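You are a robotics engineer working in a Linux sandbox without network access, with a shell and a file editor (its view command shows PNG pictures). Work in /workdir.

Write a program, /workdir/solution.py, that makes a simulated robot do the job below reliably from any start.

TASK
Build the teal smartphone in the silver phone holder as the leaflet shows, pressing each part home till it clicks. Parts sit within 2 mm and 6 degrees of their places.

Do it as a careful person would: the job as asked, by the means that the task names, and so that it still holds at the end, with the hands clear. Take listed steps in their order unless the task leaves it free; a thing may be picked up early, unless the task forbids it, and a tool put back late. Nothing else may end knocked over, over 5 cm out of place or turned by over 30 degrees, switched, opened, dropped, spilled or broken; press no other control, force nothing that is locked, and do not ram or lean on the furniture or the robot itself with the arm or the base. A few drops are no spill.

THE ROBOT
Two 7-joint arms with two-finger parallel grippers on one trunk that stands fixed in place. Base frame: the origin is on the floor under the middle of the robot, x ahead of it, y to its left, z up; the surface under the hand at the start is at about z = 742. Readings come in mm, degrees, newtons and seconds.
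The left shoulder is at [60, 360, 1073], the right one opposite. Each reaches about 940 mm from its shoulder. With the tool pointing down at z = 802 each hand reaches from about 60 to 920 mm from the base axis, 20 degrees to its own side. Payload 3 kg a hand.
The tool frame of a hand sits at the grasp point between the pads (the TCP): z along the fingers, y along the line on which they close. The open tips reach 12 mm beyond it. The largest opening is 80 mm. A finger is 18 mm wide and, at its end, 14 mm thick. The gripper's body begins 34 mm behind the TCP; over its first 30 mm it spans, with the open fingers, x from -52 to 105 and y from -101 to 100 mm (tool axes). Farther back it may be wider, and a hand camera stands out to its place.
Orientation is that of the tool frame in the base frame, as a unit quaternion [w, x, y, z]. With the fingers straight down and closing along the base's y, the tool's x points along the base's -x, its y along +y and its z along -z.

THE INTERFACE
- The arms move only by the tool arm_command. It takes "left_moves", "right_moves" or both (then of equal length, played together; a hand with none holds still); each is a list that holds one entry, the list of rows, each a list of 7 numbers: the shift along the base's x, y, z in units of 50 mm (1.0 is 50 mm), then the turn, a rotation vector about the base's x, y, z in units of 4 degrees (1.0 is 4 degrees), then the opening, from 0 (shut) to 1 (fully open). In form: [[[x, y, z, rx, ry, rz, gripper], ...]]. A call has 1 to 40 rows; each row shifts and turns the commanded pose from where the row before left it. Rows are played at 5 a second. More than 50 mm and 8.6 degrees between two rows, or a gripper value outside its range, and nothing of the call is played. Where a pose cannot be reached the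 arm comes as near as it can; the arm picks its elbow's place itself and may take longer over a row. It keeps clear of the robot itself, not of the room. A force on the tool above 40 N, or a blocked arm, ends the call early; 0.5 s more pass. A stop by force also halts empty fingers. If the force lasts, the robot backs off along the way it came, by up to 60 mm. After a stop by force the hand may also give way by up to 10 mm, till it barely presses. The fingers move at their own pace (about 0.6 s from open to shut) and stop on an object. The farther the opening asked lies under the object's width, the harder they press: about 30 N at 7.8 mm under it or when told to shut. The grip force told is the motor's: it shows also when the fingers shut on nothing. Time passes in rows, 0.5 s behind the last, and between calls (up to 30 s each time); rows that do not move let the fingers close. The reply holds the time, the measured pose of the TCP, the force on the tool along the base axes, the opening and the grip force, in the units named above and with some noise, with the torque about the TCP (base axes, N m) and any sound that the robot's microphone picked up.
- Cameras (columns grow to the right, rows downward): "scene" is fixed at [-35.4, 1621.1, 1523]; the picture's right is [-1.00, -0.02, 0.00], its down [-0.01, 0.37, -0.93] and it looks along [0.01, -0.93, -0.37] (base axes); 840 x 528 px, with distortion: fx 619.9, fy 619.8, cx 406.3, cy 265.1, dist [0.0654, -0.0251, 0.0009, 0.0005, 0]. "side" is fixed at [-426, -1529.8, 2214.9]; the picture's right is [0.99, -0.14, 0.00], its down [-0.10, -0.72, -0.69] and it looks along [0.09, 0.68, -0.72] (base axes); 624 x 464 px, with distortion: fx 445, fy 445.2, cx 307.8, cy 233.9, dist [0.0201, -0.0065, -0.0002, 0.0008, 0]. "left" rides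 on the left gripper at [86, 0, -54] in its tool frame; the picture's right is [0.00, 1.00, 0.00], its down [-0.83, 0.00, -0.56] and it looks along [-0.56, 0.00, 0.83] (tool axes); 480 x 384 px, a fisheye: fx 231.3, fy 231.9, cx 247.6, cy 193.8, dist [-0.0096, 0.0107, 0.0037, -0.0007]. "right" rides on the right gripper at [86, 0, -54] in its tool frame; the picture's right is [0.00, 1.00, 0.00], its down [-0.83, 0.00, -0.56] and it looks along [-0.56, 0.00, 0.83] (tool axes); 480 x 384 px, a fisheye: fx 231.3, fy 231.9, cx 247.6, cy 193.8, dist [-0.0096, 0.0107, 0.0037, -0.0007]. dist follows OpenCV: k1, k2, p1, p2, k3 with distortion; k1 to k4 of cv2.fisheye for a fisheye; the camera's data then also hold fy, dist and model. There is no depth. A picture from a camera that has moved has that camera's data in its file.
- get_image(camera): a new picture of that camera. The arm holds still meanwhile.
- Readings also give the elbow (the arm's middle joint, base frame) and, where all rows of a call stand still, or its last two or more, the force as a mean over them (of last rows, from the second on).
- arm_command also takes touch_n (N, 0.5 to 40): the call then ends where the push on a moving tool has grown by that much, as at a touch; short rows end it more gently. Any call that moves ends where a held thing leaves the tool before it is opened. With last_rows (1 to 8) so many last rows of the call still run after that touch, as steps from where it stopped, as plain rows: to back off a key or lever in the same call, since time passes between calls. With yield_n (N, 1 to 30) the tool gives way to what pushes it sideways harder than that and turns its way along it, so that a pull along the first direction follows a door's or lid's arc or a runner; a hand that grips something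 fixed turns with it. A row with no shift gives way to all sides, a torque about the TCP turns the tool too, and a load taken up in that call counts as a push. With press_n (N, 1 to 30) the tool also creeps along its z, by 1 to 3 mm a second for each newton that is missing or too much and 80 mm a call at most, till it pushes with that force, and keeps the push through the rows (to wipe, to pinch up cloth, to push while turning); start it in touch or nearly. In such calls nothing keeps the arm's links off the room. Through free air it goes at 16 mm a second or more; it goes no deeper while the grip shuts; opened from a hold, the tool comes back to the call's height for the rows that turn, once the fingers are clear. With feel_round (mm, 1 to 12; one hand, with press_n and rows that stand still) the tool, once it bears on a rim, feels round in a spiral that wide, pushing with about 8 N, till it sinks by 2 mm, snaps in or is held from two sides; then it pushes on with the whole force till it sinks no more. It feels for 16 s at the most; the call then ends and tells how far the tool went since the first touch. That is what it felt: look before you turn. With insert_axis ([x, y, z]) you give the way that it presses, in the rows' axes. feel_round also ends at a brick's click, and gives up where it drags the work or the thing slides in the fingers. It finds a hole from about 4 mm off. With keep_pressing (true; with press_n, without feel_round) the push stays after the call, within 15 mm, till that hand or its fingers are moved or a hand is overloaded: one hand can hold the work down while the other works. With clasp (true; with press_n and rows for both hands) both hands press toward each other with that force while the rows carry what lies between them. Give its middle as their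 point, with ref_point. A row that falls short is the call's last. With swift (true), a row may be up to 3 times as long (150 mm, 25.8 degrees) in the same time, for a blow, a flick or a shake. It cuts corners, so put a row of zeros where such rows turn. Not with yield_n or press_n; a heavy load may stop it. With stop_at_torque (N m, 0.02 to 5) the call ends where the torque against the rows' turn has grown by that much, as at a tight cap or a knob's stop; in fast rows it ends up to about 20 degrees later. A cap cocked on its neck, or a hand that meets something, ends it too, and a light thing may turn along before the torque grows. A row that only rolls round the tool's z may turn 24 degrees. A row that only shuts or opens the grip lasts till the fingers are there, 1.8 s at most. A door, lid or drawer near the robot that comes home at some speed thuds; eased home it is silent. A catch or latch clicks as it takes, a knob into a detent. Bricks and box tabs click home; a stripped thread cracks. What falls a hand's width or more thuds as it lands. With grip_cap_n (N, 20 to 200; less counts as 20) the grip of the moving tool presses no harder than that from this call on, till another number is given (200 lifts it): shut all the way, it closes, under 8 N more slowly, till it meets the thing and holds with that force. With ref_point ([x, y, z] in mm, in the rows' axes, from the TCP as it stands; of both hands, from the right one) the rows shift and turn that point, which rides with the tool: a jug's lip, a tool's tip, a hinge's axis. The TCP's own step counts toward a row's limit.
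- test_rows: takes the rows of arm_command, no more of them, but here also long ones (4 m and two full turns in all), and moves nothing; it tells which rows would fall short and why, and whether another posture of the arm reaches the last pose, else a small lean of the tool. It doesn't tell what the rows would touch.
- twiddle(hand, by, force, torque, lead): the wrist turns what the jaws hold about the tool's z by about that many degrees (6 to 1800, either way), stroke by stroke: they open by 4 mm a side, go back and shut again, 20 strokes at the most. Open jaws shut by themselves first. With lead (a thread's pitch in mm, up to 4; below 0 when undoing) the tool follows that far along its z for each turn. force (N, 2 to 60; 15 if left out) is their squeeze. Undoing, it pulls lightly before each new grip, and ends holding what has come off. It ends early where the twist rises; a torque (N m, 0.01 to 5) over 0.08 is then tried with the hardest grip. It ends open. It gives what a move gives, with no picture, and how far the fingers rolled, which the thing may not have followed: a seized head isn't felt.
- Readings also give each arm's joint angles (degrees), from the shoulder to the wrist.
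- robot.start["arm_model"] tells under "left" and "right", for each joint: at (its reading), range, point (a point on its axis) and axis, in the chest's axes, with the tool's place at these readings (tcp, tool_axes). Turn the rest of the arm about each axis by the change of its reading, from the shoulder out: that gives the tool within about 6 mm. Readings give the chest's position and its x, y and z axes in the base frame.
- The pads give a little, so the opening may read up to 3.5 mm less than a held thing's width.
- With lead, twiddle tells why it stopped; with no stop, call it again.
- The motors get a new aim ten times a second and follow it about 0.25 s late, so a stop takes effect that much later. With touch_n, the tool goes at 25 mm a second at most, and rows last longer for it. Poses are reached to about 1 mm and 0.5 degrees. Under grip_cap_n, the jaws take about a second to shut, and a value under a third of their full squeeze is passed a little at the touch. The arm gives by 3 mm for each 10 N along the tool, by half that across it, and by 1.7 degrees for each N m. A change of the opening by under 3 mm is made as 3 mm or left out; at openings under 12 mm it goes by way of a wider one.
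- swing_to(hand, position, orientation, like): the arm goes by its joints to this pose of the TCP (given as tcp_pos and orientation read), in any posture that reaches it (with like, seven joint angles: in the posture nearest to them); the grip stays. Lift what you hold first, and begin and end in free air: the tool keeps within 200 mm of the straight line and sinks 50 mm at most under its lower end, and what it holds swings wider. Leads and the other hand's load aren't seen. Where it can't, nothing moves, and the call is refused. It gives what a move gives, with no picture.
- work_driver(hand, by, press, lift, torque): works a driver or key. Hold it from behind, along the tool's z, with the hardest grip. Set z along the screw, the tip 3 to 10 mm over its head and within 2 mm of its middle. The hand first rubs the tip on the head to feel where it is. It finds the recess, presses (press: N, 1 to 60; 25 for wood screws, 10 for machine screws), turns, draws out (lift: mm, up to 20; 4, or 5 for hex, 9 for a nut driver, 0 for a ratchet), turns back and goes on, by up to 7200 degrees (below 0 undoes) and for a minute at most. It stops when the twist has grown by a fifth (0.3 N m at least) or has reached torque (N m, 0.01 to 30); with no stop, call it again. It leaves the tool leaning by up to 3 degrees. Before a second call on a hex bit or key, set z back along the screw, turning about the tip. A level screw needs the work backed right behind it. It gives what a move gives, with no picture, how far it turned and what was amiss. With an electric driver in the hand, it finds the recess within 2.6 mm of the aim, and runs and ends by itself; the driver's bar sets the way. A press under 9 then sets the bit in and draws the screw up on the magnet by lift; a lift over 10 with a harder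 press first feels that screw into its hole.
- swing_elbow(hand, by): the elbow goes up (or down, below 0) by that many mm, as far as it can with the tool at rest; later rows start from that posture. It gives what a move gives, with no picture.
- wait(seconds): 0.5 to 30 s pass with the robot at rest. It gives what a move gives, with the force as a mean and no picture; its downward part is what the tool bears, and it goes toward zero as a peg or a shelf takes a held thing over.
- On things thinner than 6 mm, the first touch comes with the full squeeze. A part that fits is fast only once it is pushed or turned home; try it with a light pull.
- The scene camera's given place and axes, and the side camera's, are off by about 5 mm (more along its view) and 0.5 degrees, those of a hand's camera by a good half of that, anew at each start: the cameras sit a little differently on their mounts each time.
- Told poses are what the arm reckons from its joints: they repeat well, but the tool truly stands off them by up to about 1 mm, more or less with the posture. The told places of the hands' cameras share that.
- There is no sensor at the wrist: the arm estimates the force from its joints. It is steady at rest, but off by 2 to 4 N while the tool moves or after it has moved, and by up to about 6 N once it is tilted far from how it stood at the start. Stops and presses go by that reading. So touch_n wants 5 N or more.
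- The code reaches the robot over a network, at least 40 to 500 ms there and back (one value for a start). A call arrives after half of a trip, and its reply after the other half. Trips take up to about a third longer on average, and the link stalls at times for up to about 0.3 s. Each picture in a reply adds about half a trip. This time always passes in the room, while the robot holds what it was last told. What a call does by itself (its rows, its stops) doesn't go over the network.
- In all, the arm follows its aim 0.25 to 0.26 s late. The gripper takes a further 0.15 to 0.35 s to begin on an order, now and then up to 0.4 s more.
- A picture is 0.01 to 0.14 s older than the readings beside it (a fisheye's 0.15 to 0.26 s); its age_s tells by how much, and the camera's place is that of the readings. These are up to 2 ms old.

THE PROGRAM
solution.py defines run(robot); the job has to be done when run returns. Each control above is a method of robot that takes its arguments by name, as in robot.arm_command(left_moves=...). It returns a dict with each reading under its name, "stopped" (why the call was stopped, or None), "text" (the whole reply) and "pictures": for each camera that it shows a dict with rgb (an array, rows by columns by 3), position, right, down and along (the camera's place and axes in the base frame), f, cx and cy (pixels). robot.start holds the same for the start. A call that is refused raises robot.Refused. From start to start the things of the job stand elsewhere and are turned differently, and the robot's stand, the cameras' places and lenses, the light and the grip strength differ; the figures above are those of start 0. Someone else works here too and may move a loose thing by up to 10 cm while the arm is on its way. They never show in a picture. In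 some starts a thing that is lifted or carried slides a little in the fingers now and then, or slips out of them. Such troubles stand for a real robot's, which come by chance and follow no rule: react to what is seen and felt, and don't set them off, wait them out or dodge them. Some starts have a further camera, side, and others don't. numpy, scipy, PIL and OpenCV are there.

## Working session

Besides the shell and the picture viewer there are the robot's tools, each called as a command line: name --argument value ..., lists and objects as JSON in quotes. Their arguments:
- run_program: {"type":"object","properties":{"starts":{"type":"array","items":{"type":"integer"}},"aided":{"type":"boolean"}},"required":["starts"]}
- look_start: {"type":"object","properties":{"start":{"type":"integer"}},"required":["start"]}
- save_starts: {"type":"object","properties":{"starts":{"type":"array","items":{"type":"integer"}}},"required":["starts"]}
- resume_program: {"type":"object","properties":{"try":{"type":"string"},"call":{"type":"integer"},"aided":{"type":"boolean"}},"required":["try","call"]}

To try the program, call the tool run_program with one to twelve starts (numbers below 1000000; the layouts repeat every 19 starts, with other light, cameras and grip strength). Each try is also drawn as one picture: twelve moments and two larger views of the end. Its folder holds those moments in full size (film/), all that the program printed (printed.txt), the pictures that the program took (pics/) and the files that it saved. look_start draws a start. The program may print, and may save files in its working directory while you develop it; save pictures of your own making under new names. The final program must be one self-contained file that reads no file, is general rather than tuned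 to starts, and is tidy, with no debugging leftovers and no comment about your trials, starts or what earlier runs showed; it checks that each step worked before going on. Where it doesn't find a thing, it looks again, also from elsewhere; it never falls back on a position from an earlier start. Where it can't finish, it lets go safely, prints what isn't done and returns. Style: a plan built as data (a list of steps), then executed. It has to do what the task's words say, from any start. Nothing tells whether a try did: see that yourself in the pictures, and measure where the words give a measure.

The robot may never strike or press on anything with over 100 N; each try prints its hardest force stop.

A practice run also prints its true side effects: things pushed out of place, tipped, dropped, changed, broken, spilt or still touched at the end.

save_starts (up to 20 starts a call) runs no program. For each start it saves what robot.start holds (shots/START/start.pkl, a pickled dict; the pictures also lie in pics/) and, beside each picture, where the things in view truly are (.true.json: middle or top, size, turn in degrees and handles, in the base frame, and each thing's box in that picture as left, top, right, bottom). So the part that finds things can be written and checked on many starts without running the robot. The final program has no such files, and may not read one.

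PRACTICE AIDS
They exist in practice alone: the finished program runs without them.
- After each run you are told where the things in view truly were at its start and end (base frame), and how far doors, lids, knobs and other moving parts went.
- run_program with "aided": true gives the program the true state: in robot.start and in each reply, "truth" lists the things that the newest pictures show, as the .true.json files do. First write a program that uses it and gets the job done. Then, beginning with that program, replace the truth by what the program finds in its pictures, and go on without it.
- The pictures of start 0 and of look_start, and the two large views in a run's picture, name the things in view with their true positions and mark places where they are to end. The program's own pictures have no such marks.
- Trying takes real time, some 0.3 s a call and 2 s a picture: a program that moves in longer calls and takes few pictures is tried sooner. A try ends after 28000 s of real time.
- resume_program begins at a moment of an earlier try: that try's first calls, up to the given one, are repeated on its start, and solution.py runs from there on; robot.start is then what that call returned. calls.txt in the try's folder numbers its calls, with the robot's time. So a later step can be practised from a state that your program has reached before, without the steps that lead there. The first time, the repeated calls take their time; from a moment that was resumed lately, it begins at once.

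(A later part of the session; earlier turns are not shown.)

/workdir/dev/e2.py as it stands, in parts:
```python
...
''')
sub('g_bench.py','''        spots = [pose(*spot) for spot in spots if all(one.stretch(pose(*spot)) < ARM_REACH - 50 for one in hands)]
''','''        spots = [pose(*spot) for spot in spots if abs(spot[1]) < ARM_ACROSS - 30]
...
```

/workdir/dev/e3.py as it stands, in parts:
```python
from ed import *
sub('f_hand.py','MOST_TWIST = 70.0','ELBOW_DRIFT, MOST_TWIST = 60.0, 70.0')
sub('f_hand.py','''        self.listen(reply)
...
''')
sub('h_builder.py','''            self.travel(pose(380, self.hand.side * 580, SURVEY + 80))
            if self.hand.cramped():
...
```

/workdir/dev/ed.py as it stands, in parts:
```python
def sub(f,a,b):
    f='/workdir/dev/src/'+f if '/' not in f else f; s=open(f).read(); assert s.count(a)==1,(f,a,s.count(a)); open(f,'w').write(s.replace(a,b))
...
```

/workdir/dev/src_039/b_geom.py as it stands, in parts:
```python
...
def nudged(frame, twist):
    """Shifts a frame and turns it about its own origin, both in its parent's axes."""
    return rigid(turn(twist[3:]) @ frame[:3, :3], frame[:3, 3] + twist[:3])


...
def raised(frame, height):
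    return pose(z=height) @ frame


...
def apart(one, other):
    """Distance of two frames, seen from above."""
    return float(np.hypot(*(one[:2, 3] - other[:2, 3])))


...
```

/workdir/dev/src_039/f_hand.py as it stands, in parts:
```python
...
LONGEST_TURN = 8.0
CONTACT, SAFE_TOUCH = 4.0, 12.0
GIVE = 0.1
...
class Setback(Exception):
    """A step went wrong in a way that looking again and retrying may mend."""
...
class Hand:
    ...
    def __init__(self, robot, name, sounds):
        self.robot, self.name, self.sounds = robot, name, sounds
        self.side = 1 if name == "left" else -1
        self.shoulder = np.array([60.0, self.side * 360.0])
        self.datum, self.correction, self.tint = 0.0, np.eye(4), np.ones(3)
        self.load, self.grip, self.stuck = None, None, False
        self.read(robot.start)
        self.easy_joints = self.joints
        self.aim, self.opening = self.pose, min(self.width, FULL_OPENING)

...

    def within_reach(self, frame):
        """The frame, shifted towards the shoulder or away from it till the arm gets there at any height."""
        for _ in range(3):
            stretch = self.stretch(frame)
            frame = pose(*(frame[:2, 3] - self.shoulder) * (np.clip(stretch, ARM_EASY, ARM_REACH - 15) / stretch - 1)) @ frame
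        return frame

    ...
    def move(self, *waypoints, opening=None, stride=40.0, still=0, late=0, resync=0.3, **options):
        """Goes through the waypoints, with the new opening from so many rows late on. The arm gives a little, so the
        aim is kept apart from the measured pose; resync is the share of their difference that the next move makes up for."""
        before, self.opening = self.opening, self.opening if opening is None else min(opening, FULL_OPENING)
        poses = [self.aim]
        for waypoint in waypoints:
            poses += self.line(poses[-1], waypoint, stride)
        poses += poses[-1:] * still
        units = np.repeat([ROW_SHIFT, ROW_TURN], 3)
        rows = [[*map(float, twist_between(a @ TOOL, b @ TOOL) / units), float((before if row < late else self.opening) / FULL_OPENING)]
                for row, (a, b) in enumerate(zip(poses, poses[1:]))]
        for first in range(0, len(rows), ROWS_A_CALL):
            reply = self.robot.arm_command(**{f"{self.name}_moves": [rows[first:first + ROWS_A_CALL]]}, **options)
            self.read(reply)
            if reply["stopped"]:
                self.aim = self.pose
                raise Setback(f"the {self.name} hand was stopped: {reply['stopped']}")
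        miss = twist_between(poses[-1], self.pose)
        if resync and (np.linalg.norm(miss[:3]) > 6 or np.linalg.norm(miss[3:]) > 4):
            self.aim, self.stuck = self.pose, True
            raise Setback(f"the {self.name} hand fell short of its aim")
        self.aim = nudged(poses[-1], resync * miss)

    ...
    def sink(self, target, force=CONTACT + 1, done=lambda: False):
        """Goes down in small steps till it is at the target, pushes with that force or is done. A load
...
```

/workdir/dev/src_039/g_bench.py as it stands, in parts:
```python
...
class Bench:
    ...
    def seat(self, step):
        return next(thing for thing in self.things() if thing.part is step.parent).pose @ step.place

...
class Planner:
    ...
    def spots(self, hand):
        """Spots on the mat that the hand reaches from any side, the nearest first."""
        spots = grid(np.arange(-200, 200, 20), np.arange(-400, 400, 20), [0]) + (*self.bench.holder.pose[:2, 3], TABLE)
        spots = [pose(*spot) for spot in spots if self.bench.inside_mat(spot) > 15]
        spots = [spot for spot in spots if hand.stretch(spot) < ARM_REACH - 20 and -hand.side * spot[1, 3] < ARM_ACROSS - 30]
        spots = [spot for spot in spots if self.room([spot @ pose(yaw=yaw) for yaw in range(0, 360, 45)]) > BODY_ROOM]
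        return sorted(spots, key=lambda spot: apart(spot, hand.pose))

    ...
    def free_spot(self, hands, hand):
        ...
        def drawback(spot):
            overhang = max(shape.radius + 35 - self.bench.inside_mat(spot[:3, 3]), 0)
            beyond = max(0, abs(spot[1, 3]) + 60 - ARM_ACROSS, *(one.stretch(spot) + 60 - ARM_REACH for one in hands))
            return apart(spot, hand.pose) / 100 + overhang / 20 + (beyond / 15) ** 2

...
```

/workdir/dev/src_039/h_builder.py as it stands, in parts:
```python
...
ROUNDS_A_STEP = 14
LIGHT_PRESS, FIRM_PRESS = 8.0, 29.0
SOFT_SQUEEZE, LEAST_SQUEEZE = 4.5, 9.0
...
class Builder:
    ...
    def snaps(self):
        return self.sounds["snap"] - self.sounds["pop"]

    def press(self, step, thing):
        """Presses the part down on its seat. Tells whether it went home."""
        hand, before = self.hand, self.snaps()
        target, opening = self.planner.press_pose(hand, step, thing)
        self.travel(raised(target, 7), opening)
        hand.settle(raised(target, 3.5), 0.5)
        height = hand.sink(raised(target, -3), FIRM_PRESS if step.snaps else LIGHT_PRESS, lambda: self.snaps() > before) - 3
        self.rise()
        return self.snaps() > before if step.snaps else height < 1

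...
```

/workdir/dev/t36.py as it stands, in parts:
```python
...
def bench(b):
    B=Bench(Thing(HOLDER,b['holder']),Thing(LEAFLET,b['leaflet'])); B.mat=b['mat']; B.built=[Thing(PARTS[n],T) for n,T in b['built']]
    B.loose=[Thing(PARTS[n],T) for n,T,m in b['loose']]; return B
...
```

resume_program --try "040_start169" --call 349 --aided true

```text
start 169: the program ran to its end; ended at 620 s after 22 calls; force stops 0; side effects: none; picture: runs/045_start169/film.png
truly, at the start (base frame, mm): phone frame middle [568.0, 283.0, 745.0], turned 145.0 degrees; main board middle [688.0, 171.0, 756.0], turned -88.0 degrees; charging board middle [510.0, 142.0, 756.0], turned 60.0 degrees; processor shield middle [471.0, -221.0, 744.0], turned -24.0 degrees; radio shield middle [534.0, -194.0, 744.0], turned 41.0 degrees; earpiece middle [458.0, -123.0, 745.0], turned 175.0 degrees; main camera middle [501.0, -35.0, 745.0], turned -2.0 degrees; wide camera middle [536.0, -388.0, 745.0], turned 66.0 degrees; zoom camera middle [673.0, -386.0, 745.0], turned 78.0 degrees; loudspeaker middle [662.0, -190.0, 745.0], turned 165.0 degrees; vibration unit middle [680.0, -157.0, 744.0], turned 17.0 degrees; slim battery middle [684.0, 261.0, 756.0], turned -88.0 degrees; back cover middle [520.0, 149.0, 748.0], turned -80.0 degrees; lens cap middle [576.0, -251.0, 744.0], turned 13.0 degrees; lens cap middle [431.0, -285.0, 743.0], turned -134.0 degrees; fingerprint reader middle [508.0, -337.0, 744.0], turned -64.0 degrees
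truly, at the end (base frame, mm): phone frame middle [630.0, -79.0, 759.0], turned -90.0 degrees; main board middle [666.0, -79.0, 762.0], turned -90.0 degrees; charging board middle [575.0, -79.0, 762.0], turned -90.0 degrees; processor shield middle [471.0, -221.0, 744.0], turned -24.0 degrees; radio shield middle [534.0, -194.0, 744.0], turned 41.0 degrees; earpiece middle [692.0, -79.0, 762.0], turned -88.0 degrees; main camera middle [501.0, -35.0, 745.0], turned -2.0 degrees; wide camera middle [536.0, -388.0, 745.0], turned 66.0 degrees; zoom camera middle [673.0, -386.0, 745.0], turned 78.0 degrees; loudspeaker middle [662.0, -190.0, 745.0], turned 165.0 degrees; vibration unit middle [680.0, -157.0, 744.0], turned 17.0 degrees; headphone port middle [742.0, -211.0, 745.0], turned -71.0 degrees; slim battery middle [684.0, 261.0, 756.0], turned -88.0 degrees; back cover middle [519.0, 149.0, 748.0], turned -80.0 degrees; lens cap middle [703.0, -25.0, 744.0], turned 78.0 degrees; lens cap middle [431.0, -285.0, 743.0], turned -134.0 degrees
2 0.6 [([630.0, -79.0, 759.0], [756.0, 762.0], 0), ([575.0, -80.0, 762.0], [759.0, 765.0], 0)]
4 0.5 [([630.0, -79.0, 759.0], [756.0, 762.0], 0), ([575.0, -80.0, 762.0], [759.0, 765.0], 0)]
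7 0.4 [([630.0, -80.0, 760.0], [756.0, 764.0], 1), ([576.0, -80.0, 764.0], [761.0, 767.0], 1)]
10 0.2 [([630.0, -80.0, 759.0], [756.0, 763.0], 1), ([576.0, -80.0, 763.0], [760.0, 766.0], 1)]
12 -0.1 [([630.0, -80.0, 759.0], [756.0, 762.0], 0), ([576.0, -80.0, 762.0], [759.0, 765.0], 0)]
16 -0.4 [([630.0, -80.0, 759.0], [756.0, 762.0], 0), ([576.0, -80.0, 762.0], [759.0, 765.0], 0)]
15 -0.3 [([630.0, -80.0, 759.0], [756.0, 763.0], 1), ([576.0, -80.0, 763.0], [760.0, 766.0], 1)]
16 -0.8 [([630.0, -80.0, 759.0], [756.0, 762.0], 0), ([576.0, -80.0, 762.0], [759.0, 765.0], 0)]
0    sink 2.7/-0 2.2/0snap xy [ 0.5 -0.5] F [ 1. -1.] 24.4 [ 0.49 -0.55 -0.85 -0.17 -0.1  -0.02]
 {'snap': 1} t 619.6 real 17 cpu 1
```

```bash
cd /workdir/dev; python - <<'E'
from ed import *
sub('h_builder.py','''        """Presses the part down on its seat. Tells whether it went home."""
''','''        """Presses the part down on its seat. Tells whether it went home. A bracing finger comes
        to bear most of the load, so half way the hand rocks over onto the finger that is on the part."""
''')
sub('h_builder.py','''        height = hand.sink(raised(target, -3), FIRM_PRESS if step.snaps else LIGHT_PRESS, lambda: self.snaps() > before) - 3
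''','''        rocks, force = (0, BRACE_ROCK) if step.brace else (0,), FIRM_PRESS if step.snaps else LIGHT_PRESS
        for rock in rocks:
            deep = nudged(target, np.r_[0, 0, -3, -rock * self.bench.seat(step)[:3, 0]])
            height = hand.sink(deep, force / len(rocks), lambda: self.snaps() > before) - 3
''')
sub('h_builder.py','LIGHT_PRESS, FIRM_PRESS = 8.0, 29.0','LIGHT_PRESS, FIRM_PRESS, BRACE_ROCK = 8.0, 29.0, 1.5')
sub('f_hand.py','self.load, self.grip, self.stuck = None, None, False','self.load, self.grip, self.stuck, self.bumps = None, None, False, []')
sub('f_hand.py','''                self.aim = self.pose
                raise Setback(f"the {self.name} hand was stopped''','''                self.aim = self.pose
                self.bumps.append(self.pose)
                raise Setback(f"the {self.name} hand was stopped''')
sub('f_hand.py','''    def within_reach(self, frame):''','''    def detour(self, spot):
        """How far off a spot is. One near a place where the hand has bumped into something counts as far off."""
        return apart(spot, self.pose) + sum(10 * max(BUMP_ROOM - apart(spot, bump), 0) for bump in self.bumps)

    def within_reach(self, frame):''')
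sub('f_hand.py','CONTACT, SAFE_TOUCH = 4.0, 12.0','CONTACT, SAFE_TOUCH, BUMP_ROOM = 4.0, 12.0, 140.0')
sub('g_bench.py','return sorted(spots, key=lambda spot: apart(spot, hand.pose))','return sorted(spots, key=hand.detour)')
sub('g_bench.py','return apart(spot, hand.pose) / 100 + overhang','return hand.detour(spot) / 100 + overhang')
E
sh mk.sh; awk '/== /{c++} c<1' ../runs/040_start153/events.txt | cut -c1-250 | head -30; grep -n '!' ../runs/040_start153/events.txt | cut -c1-250; cat ../runs/040_start153/printed.txt | cut -c1-400
```

```text
10 cal left [ 2.04 -1.91  0.24 -0.02  0.19 -0.  ] [528.7, -128.8, 742.0, -90.0, 0.0] [691.0, -135.2, 742.0, -0.0, 58.0]
10    sink 11.9/-0 10.5/-1 9.5/-2 8.1/-1 7.1/-1 6.0/1 5.6/2 5.6/4 5.6/9 xy [ 0.1 -0. ] F [-2.  1.]
10 datum left -0.4
16 cal right [-0.09  5.59 -0.36 -0.06 -0.   -0.13] [529.1, -129.2, 742.0, -89.9, 0.0] [691.0, -135.2, 742.0, -0.0, 58.0]
16   ! move the right hand was stopped: stopped in row 2 (right hand): the force on the tool passed its limit at 40 N (the ([494.7, -129.6, 755.8, 90.1, 0.0], 0.0, None, 14.1) 759.4/2 757.5/2 757.1/1 755.6/2 755.8/1
26 cal left [ 2.03 -2.06  0.3  -0.06  0.22  0.  ] [528.9, -128.8, 742.0, -90.0, 0.0] [691.0, -134.3, 742.0, 0.1, 58.0]
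26    sink 12.6/-0 11.7/-1 10.5/0 9.0/0 7.7/0 6.8/1 5.8/-0 5.8/3 5.8/6 xy [-0.2  0.3] F [-2.  6.]
26 datum left -0.6
32 cal right [-0.61  5.62 -0.26 -0.06  0.16 -0.18] [529.3, -129.4, 742.0, -89.8, 0.0] [691.0, -134.3, 742.0, 0.1, 58.0]
32    sink 12.8/0 11.8/0 10.7/1 9.7/0 8.1/0 7.1/-0 6.1/0 5.7/4 5.7/6 xy [-0.3  0.2] F [-2.  1.]
32 datum right -0.3
47   seek back cover [755.5, 180.3, 742.0, 20.1, 0.0] [([756.0, 180.0], 742.0, 20.0, 0)]
47   seek phone frame [402.5, 34.7, 742.0, -8.3, 0.0] [([404.0, 34.0], 742.0, -8.0, 0)]
47   seek board rest [579.7, 126.1, 742.0, 89.5, 0.0] []
47   seek main board [580.1, 126.1, 753.2, -90.5, 0.0] [([581.0, 125.0], 753.0, -90.0, 0)]
47   seek battery [580.4, 215.9, 752.3, -90.5, 0.0] [([582.0, 215.0], 753.0, -90.0, 0)]
47   seek charging board [430.1, -216.6, 742.0, 0.0, 0.0] [([431.0, -217.0], 742.0, 0.0, 0)]
47   gather [('lens c', 516.0, -240.0, 1.23), ('wide c', 435.0, -289.0, 1.67), ('lens c', 556.0, -322.0, 1.43), ('headph', 627.0, -248.0, 1.53), ('lens c', 485.0, -230.0, 1.11), ('finger', 656.0, 39.0, 1.58), ('radio ', 584.0, -205.0, 1.25), ('earpie
5:16   ! move the right hand was stopped: stopped in row 2 (right hand): the force on the tool passed its limit at 40 N (the ([494.7, -129.6, 755.8, 90.1, 0.0], 0.0, None, 14.1) 759.4/2 757.5/2 757.1/1 755.6/2 755.8/1
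69:75   ! lay it slid in the fingers ([555.7, -146.0, 787.5, 90.0, 0.1], 13.2, 6.4, 17.6) 
the right hand was stopped: stopped in row 2 (right hand): the force on the tool passed its limit at 40 N (the readings are from after the stop); the commanded pose is now the measured one; trying again
radio shield: it slid in the fingers; trying again
The phone is built.
phon:6 char:6 main:6 earp:6 radi:10 proc:8 wide:6 main:6 zoom:6 loud:6 vibr:6 head:8 batt:6 back:10 lens:6 lens:6 lens:10 fing:6 {'snap': 17} t 2212.7 real 1957 cpu 251
```

```bash
cd /workdir; ls runs/040_start153; grep -l "passed its limit" runs/0[34]*/printed.txt | head -30; grep -h "passed its limit" runs/03[4-9]*/events.txt runs/040*/events.txt | cut -c1-260; grep -n -i "stop\|N " runs/040_start153/calls.txt | head
```

```text
calls.txt
events.txt
film
film.png
log.pkl
pics
printed.txt
solution.py
runs/031_start27/printed.txt
runs/033_start28/printed.txt
runs/036_start58/printed.txt
runs/037_start135/printed.txt
runs/037_start143/printed.txt
runs/037_start154/printed.txt
runs/037_start78/printed.txt
runs/040_start153/printed.txt
runs/040_start192/printed.txt
145   ! move the right hand was stopped: stopped in row 1 (right hand): the force on the tool passed its limit at 40 N (the ([659.1, 38.5, 746.0, -1.0, 0.2], 10.7, 10.6, 0.7) 
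150   ! move the right hand was stopped: stopped in row 1 (right hand): the force on the tool passed its limit at 40 N (the ([474.3, -422.9, 740.1, 1.6, 0.2], 10.9, 10.9, -0.4) 
103   ! move the right hand was stopped: stopped in row 2 (right hand): the force on the tool passed its limit at 40 N (the ([387.3, -214.1, 741.7, 60.2, 0.1], 6.4, 6.8, -16.7) 745.3/1 744.5/2 743.5/2 742.1/2 741.7/0
55   ! move the right hand was stopped: stopped in row 1 (right hand): the force on the tool passed its limit at 40 N (the ([487.6, 1.9, 742.2, 8.0, 0.2], 14.3, 8.8, -10.2) 
16   ! move the right hand was stopped: stopped in row 2 (right hand): the force on the tool passed its limit at 40 N (the ([646.2, -179.4, 756.2, 90.3, 0.0], 10.0, None, 3.9) 759.9/0 757.6/-1 757.1/0 756.0/2 756.2/-1
35   ! move the right hand was stopped: stopped in row 1 (right hand): the force on the tool passed its limit at 40 N (the ([477.8, -281.3, 751.5, -0.1, 0.4], 10.7, 8.3, -6.5) 
117   ! move the right hand was stopped: stopped in row 1 (right hand): the force on the tool passed its limit at 40 N (the ([475.3, -61.1, 739.9, 0.0, 0.0], 11.1, 10.8, -7.1) 
83   ! move the right hand was stopped: stopped in row 1 (right hand): the force on the tool passed its limit at 40 N (the ([474.8, -186.5, 739.9, -0.2, 0.1], 10.8, 10.7, -11.5) 
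105   ! move the right hand was stopped: stopped in row 1 (right hand): the force on the tool passed its limit at 40 N (the ([478.6, -397.0, 742.1, 0.2, 0.3], 20.4, 10.8, -3.3) 
131   ! move the right hand was stopped: stopped in row 2 (right hand): the force on the tool passed its limit at 40 N (the ([478.8, -403.1, 742.0, 0.2, 0.1], 20.4, 10.8, -4.4) 745.7/-0 744.9/-0 743.7/-0 741.8/-0 742.0/-0
145   ! move the right hand was stopped: stopped in row 2 (right hand): the force on the tool passed its limit at 40 N (the ([487.0, -402.1, 742.0, 0.1, 0.0], 20.0, 10.8, -3.8) 745.7/-0 744.9/-1 742.6/0 742.1/1 742.0/-0
21   ! move the right hand was stopped: stopped in row 2 (right hand): the force on the tool passed its limit at 40 N (the ([419.5, -382.6, 739.8, 0.0, 0.0], 20.0, 10.6, -2.6) 743.5/1 742.4/-0 740.9/0 739.9/0 739.8/1
25   ! move the right hand was stopped: stopped in row 1 (right hand): the force on the tool passed its limit at 40 N (the ([428.9, -375.2, 743.8, 0.0, 0.5], 10.0, 10.8, -6.3) 
37   ! move the right hand was stopped: stopped in row 1 (right hand): the force on the tool passed its limit at 40 N (the ([430.0, -385.4, 743.6, -0.3, 0.1], 10.2, 10.8, 0.1) 
45   ! move the right hand was stopped: stopped in row 2 (right hand): the force on the tool passed its limit at 40 N (the ([438.8, -375.0, 741.9, 0.2, 0.0], 19.8, 10.8, -0.1) 745.8/2 744.8/2 743.8/2 742.2/3 741.9/0
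55   ! move the right hand was stopped: stopped in row 1 (right hand): the force on the tool passed its limit at 40 N (the ([430.5, -383.6, 741.8, 0.0, 0.1], 11.2, 10.8, 0.0) 
77   ! move the right hand was stopped: stopped in row 1 (right hand): the force on the tool passed its limit at 40 N (the ([428.4, -379.5, 741.7, 0.0, 0.0], 10.8, 10.8, -0.1) 
87   ! move the right hand was stopped: stopped in row 2 (right hand): the force on the tool passed its limit at 40 N (the ([427.2, -378.3, 744.0, 0.1, 0.5], 6.6, 10.8, 1.2) 
101   ! move the right hand was stopped: stopped in row 1 (right hand): the force on the tool passed its limit at 40 N (the ([420.6, -379.6, 739.7, -0.1, 0.2], 14.4, 10.8, -0.1) 
109   ! move the right hand was stopped: stopped in row 2 (right hand): the force on the tool passed its limit at 40 N (the ([424.9, -381.2, 739.8, -0.3, 0.3], 19.6, 10.6, 0.0) 743.6/1 741.8/2 740.8/2 739.8/2 739.8/-0
117   ! move the right hand was stopped: stopped in row 1 (right hand): the force on the tool passed its limit at 40 N (the ([422.1, -382.3, 739.6, 0.3, 0.1], 19.4, 10.8, 0.0) 
59   ! move the right hand was stopped: stopped in row 2 (right hand): the force on the tool passed its limit at 40 N (the ([379.9, -246.5, 742.0, -0.1, 0.1], 10.8, 10.5, 0.2) 
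69   ! move the right hand was stopped: stopped in row 1 (right hand): the force on the tool passed its limit at 40 N (the ([380.8, -246.8, 742.2, 0.1, 0.1], 19.7, 10.8, -2.8) 
99   ! move the right hand was stopped: stopped in row 2 (right hand): the force on the tool passed its limit at 40 N (the ([384.5, -254.3, 742.3, 0.1, 0.5], 20.0, 10.8, -11.4) 745.6/-2 744.8/-2 743.6/-2 743.0/-2 742.3/-2
125   ! move the right hand was stopped: stopped in row 1 (right hand): the force on the tool passed its limit at 40 N (the ([376.7, -247.3, 744.2, 0.2, 0.5], 9.2, 10.8, -13.1) 
16   ! move the right hand was stopped: stopped in row 2 (right hand): the force on the tool passed its limit at 40 N (the ([494.7, -129.6, 755.8, 90.1, 0.0], 0.0, None, 14.1) 759.4/2 757.5/2 757.1/1 755.6/2 755.8/1
147   ! move the right hand was stopped: stopped in row 2 (right hand): the force on the tool passed its limit at 40 N (the ([482.2, -422.9, 741.6, 6.8, 0.3], 19.5, 10.7, 0.2) 745.2/1 744.2/2 742.7/-0 741.6/-0 741.6/-0
```

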